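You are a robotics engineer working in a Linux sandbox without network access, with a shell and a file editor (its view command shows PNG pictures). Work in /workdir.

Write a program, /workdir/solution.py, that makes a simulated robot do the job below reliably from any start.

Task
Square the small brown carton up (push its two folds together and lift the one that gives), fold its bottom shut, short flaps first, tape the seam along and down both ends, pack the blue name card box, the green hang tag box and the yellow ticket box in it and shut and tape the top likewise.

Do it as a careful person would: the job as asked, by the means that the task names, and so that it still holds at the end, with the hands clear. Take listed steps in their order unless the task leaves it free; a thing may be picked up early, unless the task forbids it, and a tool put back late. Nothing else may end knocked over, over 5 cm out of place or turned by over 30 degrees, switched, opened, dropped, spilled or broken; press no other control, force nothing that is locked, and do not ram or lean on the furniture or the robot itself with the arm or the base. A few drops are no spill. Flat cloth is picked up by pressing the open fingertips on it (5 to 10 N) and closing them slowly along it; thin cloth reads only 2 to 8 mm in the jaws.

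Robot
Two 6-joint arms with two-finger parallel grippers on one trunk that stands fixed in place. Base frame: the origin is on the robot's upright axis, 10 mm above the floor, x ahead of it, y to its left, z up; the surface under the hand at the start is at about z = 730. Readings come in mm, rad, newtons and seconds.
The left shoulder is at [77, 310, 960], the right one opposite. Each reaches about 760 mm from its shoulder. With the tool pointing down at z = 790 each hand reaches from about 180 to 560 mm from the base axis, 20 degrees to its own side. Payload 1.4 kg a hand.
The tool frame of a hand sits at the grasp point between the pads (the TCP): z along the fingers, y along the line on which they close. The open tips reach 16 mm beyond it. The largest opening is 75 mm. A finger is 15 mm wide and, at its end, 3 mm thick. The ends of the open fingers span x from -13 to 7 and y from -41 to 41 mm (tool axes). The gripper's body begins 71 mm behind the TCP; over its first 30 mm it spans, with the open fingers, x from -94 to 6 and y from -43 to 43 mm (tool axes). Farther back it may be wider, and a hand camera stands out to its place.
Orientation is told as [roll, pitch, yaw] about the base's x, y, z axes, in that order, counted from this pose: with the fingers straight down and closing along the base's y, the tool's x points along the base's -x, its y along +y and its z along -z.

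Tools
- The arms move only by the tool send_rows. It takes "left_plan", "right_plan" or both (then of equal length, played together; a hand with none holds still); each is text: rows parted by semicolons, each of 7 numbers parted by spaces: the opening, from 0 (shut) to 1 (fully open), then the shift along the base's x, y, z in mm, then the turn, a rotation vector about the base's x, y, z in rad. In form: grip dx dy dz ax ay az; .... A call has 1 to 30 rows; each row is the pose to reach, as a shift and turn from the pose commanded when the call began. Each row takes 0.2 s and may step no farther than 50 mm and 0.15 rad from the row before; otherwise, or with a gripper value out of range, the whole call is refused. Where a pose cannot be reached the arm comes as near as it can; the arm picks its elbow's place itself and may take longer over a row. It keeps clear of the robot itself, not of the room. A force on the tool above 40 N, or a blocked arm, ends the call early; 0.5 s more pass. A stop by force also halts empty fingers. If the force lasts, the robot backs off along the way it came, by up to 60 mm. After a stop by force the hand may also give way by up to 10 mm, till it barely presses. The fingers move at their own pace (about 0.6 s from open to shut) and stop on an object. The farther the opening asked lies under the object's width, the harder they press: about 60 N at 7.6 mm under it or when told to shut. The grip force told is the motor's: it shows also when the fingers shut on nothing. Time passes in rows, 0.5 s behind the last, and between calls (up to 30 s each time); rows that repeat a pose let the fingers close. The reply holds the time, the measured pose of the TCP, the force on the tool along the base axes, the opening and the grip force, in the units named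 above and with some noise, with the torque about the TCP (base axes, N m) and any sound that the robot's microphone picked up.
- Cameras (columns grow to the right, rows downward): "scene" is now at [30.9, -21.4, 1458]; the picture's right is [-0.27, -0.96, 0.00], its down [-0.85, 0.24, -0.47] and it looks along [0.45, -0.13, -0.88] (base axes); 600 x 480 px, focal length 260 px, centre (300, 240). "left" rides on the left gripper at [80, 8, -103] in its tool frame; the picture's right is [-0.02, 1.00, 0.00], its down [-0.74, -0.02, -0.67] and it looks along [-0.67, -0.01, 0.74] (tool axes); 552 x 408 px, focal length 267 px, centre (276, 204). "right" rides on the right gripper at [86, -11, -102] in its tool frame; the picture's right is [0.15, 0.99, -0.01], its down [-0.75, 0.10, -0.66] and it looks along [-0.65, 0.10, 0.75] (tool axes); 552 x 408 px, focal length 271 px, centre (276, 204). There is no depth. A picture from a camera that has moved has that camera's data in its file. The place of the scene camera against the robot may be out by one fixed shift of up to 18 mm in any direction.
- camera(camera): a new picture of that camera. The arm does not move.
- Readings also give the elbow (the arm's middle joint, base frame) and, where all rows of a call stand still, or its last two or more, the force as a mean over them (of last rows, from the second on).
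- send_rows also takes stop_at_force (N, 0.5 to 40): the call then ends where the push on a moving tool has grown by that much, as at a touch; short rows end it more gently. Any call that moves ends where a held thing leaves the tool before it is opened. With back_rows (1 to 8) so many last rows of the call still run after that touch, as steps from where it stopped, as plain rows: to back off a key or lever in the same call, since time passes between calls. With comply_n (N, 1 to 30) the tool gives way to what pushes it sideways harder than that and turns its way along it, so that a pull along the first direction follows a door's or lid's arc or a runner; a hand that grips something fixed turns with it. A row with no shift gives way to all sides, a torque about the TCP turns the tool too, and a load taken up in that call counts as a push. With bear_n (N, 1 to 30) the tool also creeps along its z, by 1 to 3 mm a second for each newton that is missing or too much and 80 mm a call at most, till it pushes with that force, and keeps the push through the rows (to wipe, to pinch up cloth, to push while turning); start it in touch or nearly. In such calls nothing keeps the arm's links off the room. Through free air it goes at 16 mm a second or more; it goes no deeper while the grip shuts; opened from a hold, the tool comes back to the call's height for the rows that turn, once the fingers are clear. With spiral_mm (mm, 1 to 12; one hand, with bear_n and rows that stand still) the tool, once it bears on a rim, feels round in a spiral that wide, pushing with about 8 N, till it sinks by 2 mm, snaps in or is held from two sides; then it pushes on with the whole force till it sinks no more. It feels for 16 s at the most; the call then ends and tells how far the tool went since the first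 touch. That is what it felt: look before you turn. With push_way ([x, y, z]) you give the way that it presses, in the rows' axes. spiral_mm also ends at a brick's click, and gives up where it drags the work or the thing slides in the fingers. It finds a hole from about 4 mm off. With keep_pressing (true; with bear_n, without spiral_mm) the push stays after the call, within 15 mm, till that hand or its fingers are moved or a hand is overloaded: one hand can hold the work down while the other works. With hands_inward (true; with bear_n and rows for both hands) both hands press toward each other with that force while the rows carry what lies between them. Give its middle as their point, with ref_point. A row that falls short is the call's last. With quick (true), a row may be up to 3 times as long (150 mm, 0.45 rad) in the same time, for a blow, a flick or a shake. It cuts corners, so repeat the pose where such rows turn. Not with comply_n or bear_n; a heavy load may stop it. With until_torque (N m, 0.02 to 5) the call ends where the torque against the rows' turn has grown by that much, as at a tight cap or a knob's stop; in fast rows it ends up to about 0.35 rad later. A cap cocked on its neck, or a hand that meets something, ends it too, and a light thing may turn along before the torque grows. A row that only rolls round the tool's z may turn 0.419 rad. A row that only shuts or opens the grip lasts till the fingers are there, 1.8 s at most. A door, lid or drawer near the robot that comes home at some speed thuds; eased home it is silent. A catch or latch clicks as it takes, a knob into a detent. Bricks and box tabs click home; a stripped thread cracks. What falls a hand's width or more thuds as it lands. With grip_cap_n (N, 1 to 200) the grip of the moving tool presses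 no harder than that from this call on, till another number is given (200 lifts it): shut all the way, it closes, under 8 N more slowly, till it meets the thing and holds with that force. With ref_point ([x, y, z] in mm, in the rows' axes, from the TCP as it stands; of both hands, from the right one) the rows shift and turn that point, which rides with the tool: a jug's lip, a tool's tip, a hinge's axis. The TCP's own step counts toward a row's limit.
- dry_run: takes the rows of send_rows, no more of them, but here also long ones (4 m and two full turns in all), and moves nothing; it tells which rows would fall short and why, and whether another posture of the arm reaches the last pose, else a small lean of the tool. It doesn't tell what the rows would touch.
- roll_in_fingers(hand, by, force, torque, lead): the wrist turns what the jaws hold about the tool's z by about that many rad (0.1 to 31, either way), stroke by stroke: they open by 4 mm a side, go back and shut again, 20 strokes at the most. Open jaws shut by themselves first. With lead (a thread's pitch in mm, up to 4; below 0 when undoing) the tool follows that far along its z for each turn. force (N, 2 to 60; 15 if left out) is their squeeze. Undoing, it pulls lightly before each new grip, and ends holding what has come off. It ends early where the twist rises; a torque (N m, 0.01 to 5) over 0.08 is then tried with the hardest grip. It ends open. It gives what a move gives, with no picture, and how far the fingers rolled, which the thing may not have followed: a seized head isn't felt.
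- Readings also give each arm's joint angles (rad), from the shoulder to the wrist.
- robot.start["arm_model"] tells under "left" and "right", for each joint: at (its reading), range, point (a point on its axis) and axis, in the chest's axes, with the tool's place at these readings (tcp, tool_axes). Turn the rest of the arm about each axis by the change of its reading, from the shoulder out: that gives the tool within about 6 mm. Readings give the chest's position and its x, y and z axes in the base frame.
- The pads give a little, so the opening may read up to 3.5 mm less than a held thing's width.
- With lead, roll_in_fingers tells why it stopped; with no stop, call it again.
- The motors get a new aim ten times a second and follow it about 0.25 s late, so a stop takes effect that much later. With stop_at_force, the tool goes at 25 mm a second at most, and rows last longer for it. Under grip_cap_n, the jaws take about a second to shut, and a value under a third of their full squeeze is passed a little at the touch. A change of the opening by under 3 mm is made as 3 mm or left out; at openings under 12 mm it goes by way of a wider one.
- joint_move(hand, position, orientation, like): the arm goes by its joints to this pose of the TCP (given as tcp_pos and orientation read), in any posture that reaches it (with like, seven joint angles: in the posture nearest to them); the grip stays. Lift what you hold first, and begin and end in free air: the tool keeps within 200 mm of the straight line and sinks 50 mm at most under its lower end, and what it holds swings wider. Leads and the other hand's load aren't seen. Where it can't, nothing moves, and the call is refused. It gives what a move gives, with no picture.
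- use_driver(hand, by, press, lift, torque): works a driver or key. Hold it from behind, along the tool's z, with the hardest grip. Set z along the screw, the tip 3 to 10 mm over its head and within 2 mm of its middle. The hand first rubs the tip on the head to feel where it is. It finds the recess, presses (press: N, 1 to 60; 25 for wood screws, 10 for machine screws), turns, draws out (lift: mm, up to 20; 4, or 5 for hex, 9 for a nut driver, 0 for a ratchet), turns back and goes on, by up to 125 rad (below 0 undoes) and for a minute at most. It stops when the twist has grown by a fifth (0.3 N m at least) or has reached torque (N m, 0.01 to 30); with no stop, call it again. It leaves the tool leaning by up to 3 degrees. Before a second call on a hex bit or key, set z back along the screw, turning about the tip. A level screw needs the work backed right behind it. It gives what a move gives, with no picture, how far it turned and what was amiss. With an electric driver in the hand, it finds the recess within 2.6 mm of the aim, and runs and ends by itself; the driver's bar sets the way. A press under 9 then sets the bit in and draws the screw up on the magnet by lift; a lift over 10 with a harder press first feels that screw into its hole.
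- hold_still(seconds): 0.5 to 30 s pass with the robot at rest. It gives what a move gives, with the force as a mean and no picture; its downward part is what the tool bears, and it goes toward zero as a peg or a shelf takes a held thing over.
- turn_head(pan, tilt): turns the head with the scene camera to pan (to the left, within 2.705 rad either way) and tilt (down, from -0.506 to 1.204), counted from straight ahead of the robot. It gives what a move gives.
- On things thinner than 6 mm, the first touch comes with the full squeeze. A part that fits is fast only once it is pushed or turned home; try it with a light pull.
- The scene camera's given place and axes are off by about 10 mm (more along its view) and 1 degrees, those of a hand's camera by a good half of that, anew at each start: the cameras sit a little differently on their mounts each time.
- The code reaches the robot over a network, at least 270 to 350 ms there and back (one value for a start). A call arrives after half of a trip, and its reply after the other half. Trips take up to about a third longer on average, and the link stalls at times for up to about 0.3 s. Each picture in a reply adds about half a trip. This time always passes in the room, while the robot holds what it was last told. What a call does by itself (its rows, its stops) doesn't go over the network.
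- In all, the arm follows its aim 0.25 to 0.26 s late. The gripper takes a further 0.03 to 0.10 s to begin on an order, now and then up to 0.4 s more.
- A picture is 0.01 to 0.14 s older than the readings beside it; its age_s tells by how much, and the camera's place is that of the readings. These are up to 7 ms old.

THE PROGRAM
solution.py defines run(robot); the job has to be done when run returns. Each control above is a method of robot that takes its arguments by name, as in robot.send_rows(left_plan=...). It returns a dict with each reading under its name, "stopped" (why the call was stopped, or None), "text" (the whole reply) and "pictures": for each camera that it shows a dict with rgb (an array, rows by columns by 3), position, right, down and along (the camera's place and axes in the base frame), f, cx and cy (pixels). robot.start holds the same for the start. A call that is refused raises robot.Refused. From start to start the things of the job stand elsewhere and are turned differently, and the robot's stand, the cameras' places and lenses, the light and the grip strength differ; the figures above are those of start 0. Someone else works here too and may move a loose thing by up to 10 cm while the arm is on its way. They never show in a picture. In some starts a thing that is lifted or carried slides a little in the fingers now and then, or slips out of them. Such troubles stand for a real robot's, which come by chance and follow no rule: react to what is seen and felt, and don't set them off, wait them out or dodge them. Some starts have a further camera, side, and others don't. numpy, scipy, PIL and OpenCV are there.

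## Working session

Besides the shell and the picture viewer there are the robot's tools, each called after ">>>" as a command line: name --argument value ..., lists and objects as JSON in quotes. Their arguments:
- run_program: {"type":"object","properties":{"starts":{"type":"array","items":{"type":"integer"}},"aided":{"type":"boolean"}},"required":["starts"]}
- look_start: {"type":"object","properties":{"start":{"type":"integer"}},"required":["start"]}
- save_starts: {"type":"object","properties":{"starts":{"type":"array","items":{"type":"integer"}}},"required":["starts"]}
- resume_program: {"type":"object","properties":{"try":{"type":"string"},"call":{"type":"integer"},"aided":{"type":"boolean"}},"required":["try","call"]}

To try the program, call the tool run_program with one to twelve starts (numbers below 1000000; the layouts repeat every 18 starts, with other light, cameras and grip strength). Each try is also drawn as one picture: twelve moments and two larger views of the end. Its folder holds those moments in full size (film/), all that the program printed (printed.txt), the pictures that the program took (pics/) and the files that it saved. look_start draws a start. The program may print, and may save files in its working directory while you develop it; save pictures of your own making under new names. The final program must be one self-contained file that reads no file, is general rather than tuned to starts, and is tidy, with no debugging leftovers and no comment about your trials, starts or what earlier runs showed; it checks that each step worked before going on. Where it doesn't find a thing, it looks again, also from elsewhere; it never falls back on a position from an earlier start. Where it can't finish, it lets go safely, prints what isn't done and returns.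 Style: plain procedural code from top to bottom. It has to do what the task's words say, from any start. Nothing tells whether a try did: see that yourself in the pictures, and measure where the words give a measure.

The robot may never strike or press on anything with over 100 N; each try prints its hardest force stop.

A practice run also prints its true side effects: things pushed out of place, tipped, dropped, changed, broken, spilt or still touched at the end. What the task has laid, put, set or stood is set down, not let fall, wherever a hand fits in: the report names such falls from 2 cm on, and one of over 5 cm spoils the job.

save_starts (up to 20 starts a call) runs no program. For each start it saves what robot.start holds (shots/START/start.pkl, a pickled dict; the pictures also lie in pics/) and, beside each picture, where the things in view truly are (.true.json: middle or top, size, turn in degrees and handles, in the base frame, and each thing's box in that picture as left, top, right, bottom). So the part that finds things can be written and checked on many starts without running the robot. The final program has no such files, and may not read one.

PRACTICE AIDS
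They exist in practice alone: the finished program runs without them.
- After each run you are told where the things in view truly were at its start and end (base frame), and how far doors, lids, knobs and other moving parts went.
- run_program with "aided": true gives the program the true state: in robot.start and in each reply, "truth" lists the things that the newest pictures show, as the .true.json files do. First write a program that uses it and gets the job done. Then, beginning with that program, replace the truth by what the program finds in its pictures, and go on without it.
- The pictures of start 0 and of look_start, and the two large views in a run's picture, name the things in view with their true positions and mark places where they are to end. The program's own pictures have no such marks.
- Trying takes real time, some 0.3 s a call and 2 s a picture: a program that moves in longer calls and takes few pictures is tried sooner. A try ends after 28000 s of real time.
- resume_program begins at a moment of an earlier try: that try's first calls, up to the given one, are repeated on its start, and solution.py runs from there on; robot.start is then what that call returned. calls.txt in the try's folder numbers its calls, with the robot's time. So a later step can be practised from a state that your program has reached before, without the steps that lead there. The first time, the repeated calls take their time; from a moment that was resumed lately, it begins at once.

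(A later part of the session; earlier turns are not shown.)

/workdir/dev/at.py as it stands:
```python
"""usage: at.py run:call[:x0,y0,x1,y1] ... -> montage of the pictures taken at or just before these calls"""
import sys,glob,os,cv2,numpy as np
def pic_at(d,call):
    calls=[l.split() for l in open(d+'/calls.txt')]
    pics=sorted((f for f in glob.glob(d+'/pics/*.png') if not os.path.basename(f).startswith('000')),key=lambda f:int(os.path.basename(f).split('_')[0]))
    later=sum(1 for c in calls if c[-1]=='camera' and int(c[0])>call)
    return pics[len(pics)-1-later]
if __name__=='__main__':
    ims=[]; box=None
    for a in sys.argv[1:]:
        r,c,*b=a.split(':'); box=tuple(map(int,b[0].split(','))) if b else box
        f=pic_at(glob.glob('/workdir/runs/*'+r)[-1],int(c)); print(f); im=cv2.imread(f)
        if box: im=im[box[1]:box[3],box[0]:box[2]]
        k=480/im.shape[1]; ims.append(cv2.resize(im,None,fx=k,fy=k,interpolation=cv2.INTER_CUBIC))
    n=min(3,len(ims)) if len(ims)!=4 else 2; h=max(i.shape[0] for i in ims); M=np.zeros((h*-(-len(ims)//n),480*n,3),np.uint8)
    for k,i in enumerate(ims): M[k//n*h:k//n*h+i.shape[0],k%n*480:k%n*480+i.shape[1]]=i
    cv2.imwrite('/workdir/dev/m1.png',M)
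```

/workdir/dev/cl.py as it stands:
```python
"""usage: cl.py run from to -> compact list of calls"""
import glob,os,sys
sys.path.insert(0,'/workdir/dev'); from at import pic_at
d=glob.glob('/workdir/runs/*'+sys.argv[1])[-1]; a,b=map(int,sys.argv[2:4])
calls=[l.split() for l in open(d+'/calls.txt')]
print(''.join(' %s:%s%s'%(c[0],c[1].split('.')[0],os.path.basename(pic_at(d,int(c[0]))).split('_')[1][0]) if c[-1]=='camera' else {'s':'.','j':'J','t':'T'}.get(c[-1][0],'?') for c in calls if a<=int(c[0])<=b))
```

View /workdir/dev/m1.png

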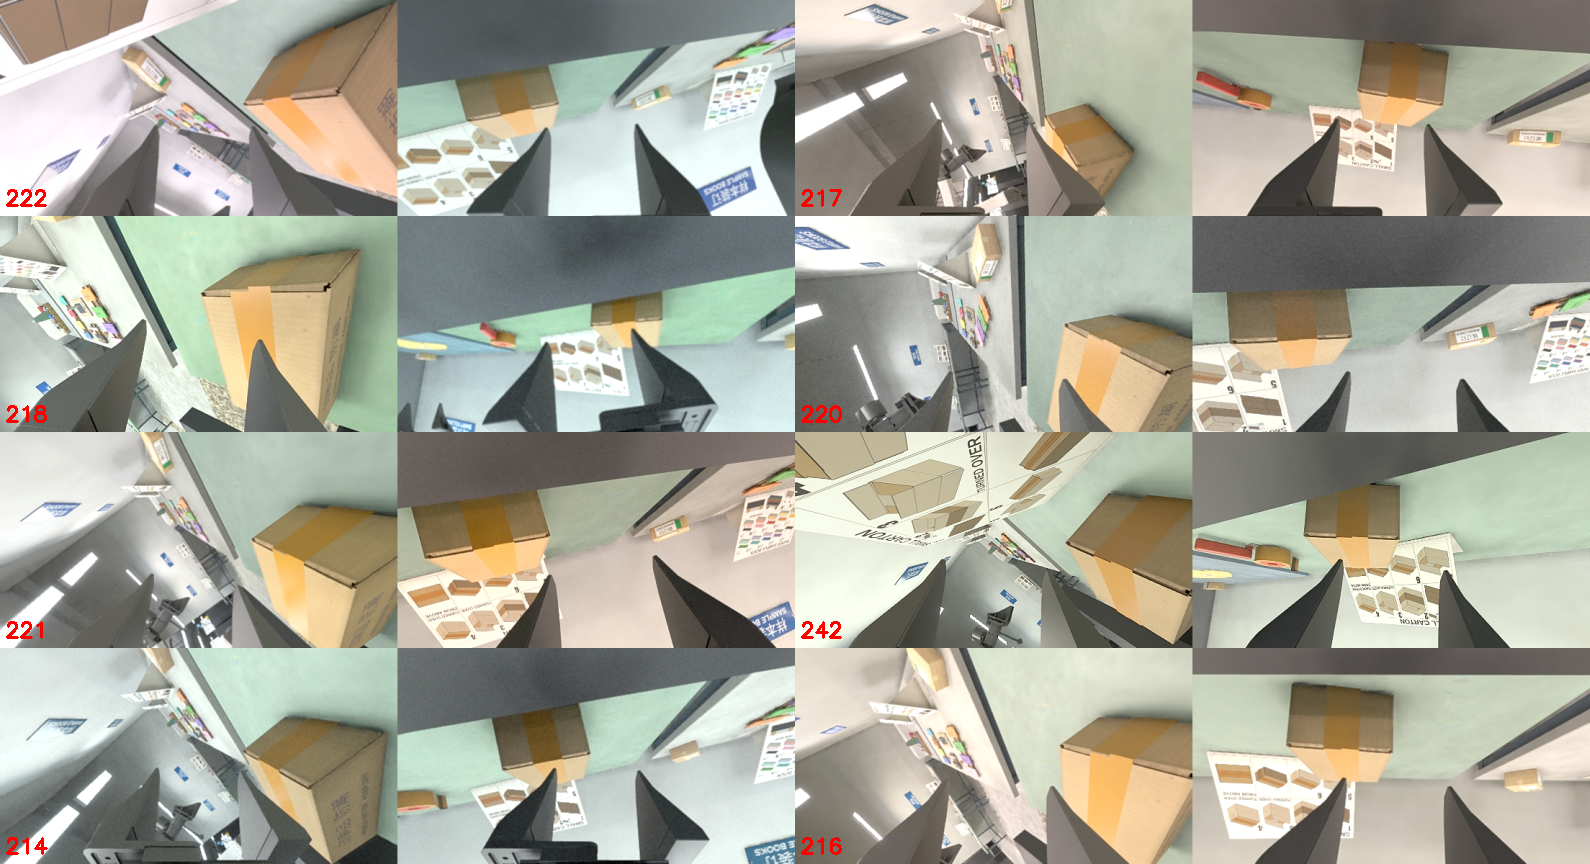

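```bash
cd /workdir && cmp solution.py runs/136_start214/solution.py && echo same && python3 -m py_compile solution.py && rm -rf __pycache__; grep -nE "open\(|pickle|truth|imwrite|imread|\bTEMP\b|start [0-9]" solution.py; for s in 216 218 220 221 222 242; do echo "== $s"; python3 dev/cl.py 136_start$s 38 900 | sed -E 's/:[0-9]+//g'; done
```

```text
same
== 216
 38s. 40r.. 43l. 45l.............. 60s.. 63l. 65l............ 78s 79s.. 82s..... 88s.. 91s.......... 102s....... 110s.. 113s........ 122s.. 125s................. 143s. 145s......... 155s. 157s........ 166s. 168s....... 176s.. 179s............ 192s 193s. 195r. 197r........ 206r.. 209r........ 218s................ 235r....................... 259r................................ 292r............................ 321s 322s 323s.... 328s....... 336s.. 339s........ 348s. 350s........ 359s. 361l.. 364l. 366l. 368l. 370l....... 378s......... 388l. 390l.. 393l. 395l. 397l..... 403s....... 411l. 413l.. 416l. 418l. 420l........ 429l. 431l........ 440s.......... 451l.. 454l. 456l.. 459s............... 475s. 477s........ 486s. 488s....... 496s. 498s....... 506s... 510s............ 523s 524s. 526r.. 529r......... 539s................... 559r................. 577r........................... 605r............................. 635s 636s. 638r. 640r............ 653r.
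== 218
 38s. 40r... 44l. 46l........ 55s.. 58l. 60l............ 73s.. 76l. 78l........... 90s 91s.. 94s..... 100s.. 103s............ 116s....... 124s.. 127s........ 136s.. 139s................... 159s. 161s........ 170s. 172s....... 180s. 182s........ 191s.. 194s.......... 205s 206s. 208r. 210r........... 222r. 224r. 226r....... 234s............... 250r................ 267r.......................... 294r............................. 324s 325s 326s.... 331s......... 341s.. 344s........ 353s. 355l. 357l.. 360l. 362l. 364l........ 373s...... 380l. 382l.. 385l. 387l. 389l........ 398s.......... 409l. 411l.. 414l. 416l. 418l........ 427s....... 435l. 437l.. 440l.. 443s............... 459s. 461s........ 470s. 472s....... 480s. 482s....... 490s... 494s.......... 505s 506s. 508r. 510r. 512r...... 519s.............. 534r.............. 549r............................... 581r........................... 609s 610s. 612r. 614r. 616r......... 626r.
== 220
 38s. 40s. 42r. 44r.. 47l. 49l........... 61s.. 64l. 66l........... 78s. 80l.... 85s.. 88l. 90l.......... 101s 102s.. 105s..... 111s.. 114s............ 127s....... 135s.. 138s........ 147s.. 150s................ 167s. 169s......... 179s. 181s....... 189s. 191s......... 201s.. 204s.......... 215s 216s. 218r. 220r. 222r......... 232r.. 235r..... 241s................ 258r.................. 277r............................ 306r.............................. 337s 338s 339s.... 344s........ 353s.. 356s........ 365s. 367l.. 370l. 372l. 374l. 376l........ 385s........ 394l.. 397l. 399l. 401l. 403l........... 415l. 417l........ 426s......... 436l.. 439l. 441l. 443l. 445l........ 454s.... 459l.. 462l. 464l.. 467s................. 485s. 487s........ 496s. 498s......... 508s. 510s........ 519s... 523s........... 535s 536s. 538r.. 541r...... 548s...............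 564r................... 584r...................................... 623r.......................... 650s 651s. 653r. 655r............. 669r. 671r.
== 221
 38s 39s. 41r.. 44l. 46l........... 58s. 60l. 62l............. 76s.. 79l. 81l........... 93s 94s.. 97s..... 103s.. 106s..... 112s.. 115s..... 121s.. 124s......... 134s....... 142s.. 145s......... 155s.. 158s................. 176s. 178s........ 187s. 189s.......... 200s. 202s........ 211s.. 214s.......... 225s 226s. 228r. 230r.......... 241r. 243r.......... 254s.............. 269r.................... 290r............................... 322r............................. 352s 353s 354s.... 359s........ 368s.. 371s........ 380s.. 383s........ 392s. 394l. 396l.. 399l. 401l. 403l........ 412s........ 421l.. 424l. 426l. 428l. 430l....... 438s........ 447l. 449l.. 452l. 454l. 456l..... 462s........ 471l.. 474l. 476l.. 479s............... 495s. 497s........ 506s. 508s......... 518s. 520s.......... 531s.. 534s........... 546s 547s. 549r. 551r....... 559s................ 576r.................. 595r............................. 625r............................ 654s 655s. 657r.. 660r............ 673r.
== 222
 38s 39s. 41r... 45l. 47l. 49s. 51l. 53l........... 65s.. 68l. 70l........... 82s.. 85l. 87l............ 100s 101s.. 104s..... 110s.. 113s................. 131s 132s.. 135s............ 148s....... 156s.. 159s.......... 170s.. 173s................ 190s. 192s......... 202s. 204s........ 213s. 215s.......... 226s.. 229s............ 242s 243s. 245r.. 248r.......... 259s............... 275r........................ 300r................................ 333r........................... 361s 362s 363s.... 368s.......... 379s.. 382s.......... 393s. 395s......... 405s. 407l. 409l. 411l. 413l. 415l....... 423s........ 432l.. 435l. 437l. 439l.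 441l....... 449s......... 459l.. 462l. 464l. 466l. 468l........... 480l. 482l........ 491s......... 501l.. 504l. 506l.. 509s................ 526s. 528s........... 540s. 542s........ 551s. 553s......... 563s.. 566s........... 578s 579s. 581r.. 584r......... 594s.................. 613r.................. 632r......................... 658r............................. 688s 689s. 691r.
== 242
 38s 39s. 41r... 45l.. 48l......... 58s.. 61l. 63l............. 77s 78s.. 81s..... 87s.. 90s............ 103s....... 111s.. 114s........ 123s.. 126s.................. 145s. 147s........ 156s. 158s....... 166s. 168s......... 178s... 182s............ 195s 196s. 198r. 200r............. 214r.. 217r......... 227s.................. 246r................. 264r.......................... 291r............................ 320s 321s 322s... 326s......... 336s.. 339s........ 348s. 350l. 352l.. 355l. 357l. 359l........ 368s........... 380l. 382l.. 385l. 387l. 389l........... 401l. 403l........ 412s....... 420l. 422l.. 425l. 427l. 429l........ 438s......... 448l. 450l.. 453l.. 456s................ 473s. 475s........ 484s. 486s......... 496s. 498s........ 507s... 511s............. 525s 526s. 528r.. 531r........ 540s................. 558r............... 574r.............................. 605r....................J..... 632s 633s. 635r. 637r........... 649r.
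```

```bash
cd /workdir && python3 dev/at.py 136_start216:336:120,90,500,340 136_start216:348 136_start216:359 136_start221:368 136_start221:380 136_start221:392 136_start222:379 136_start222:393 136_start222:405 136_start222:131 136_start226:374 136_start226:389 >/dev/null
```

```text
(no output)
```

View /workdir/dev/m1.png

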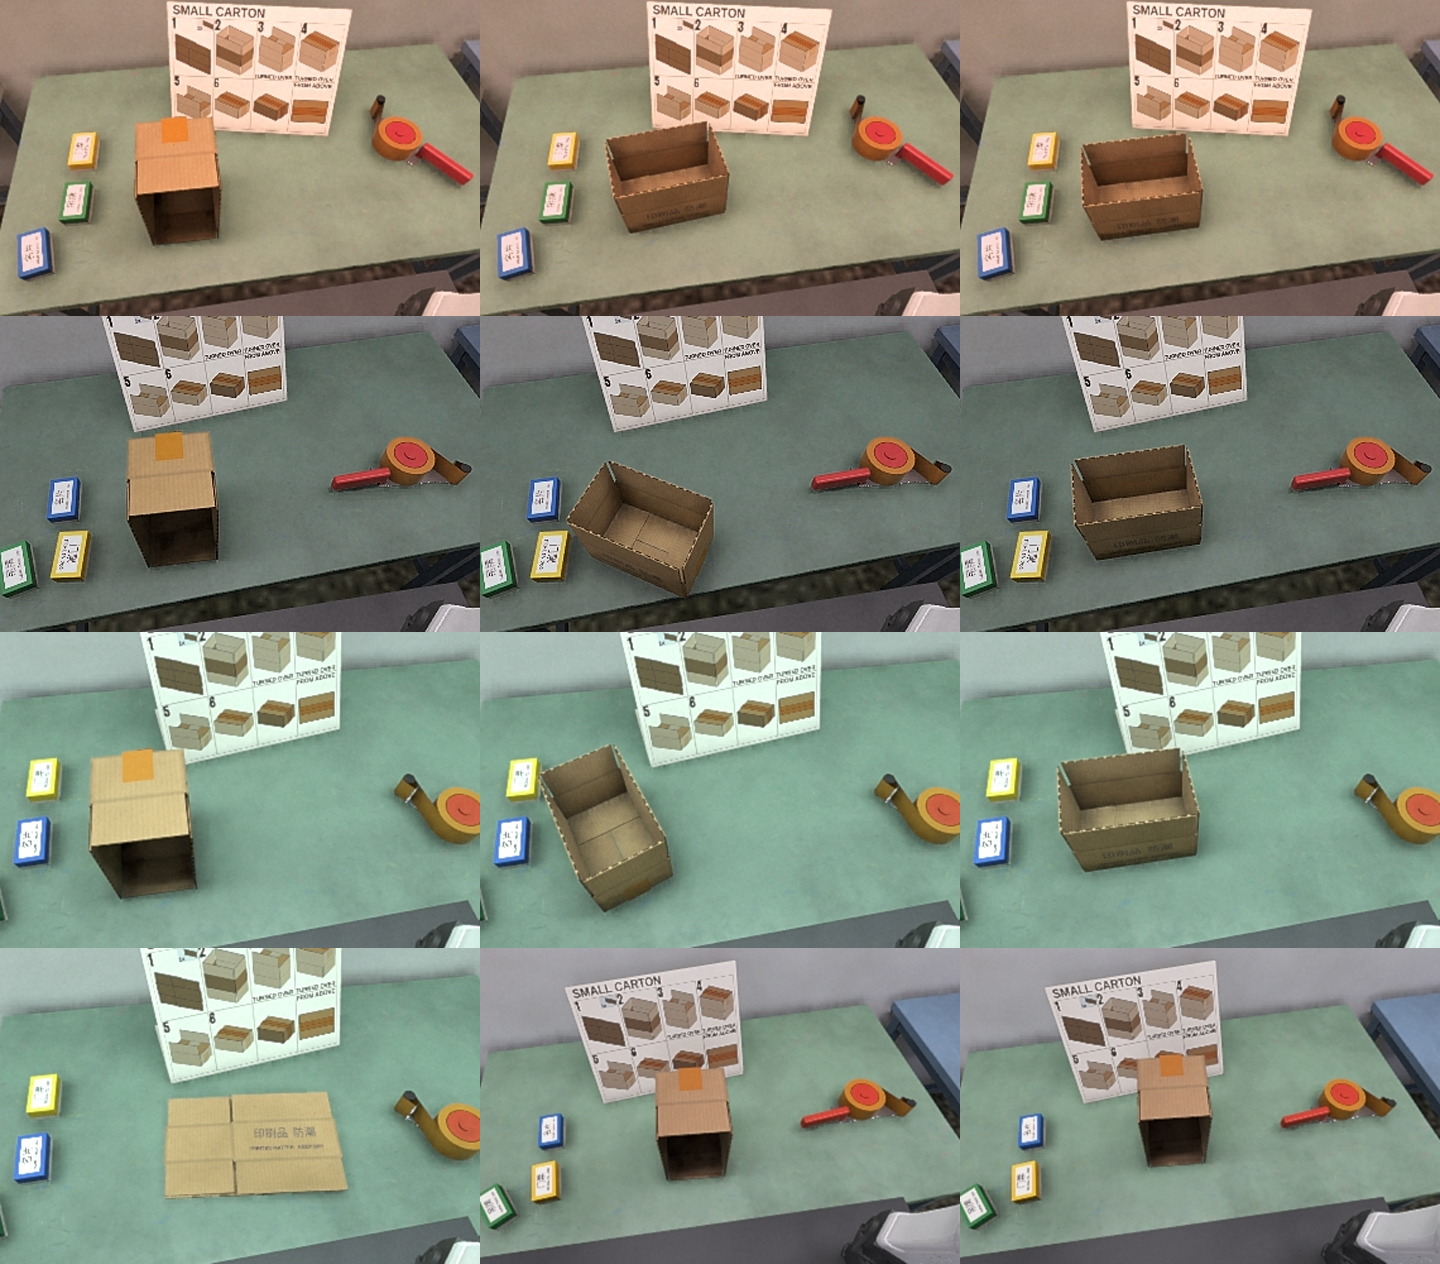

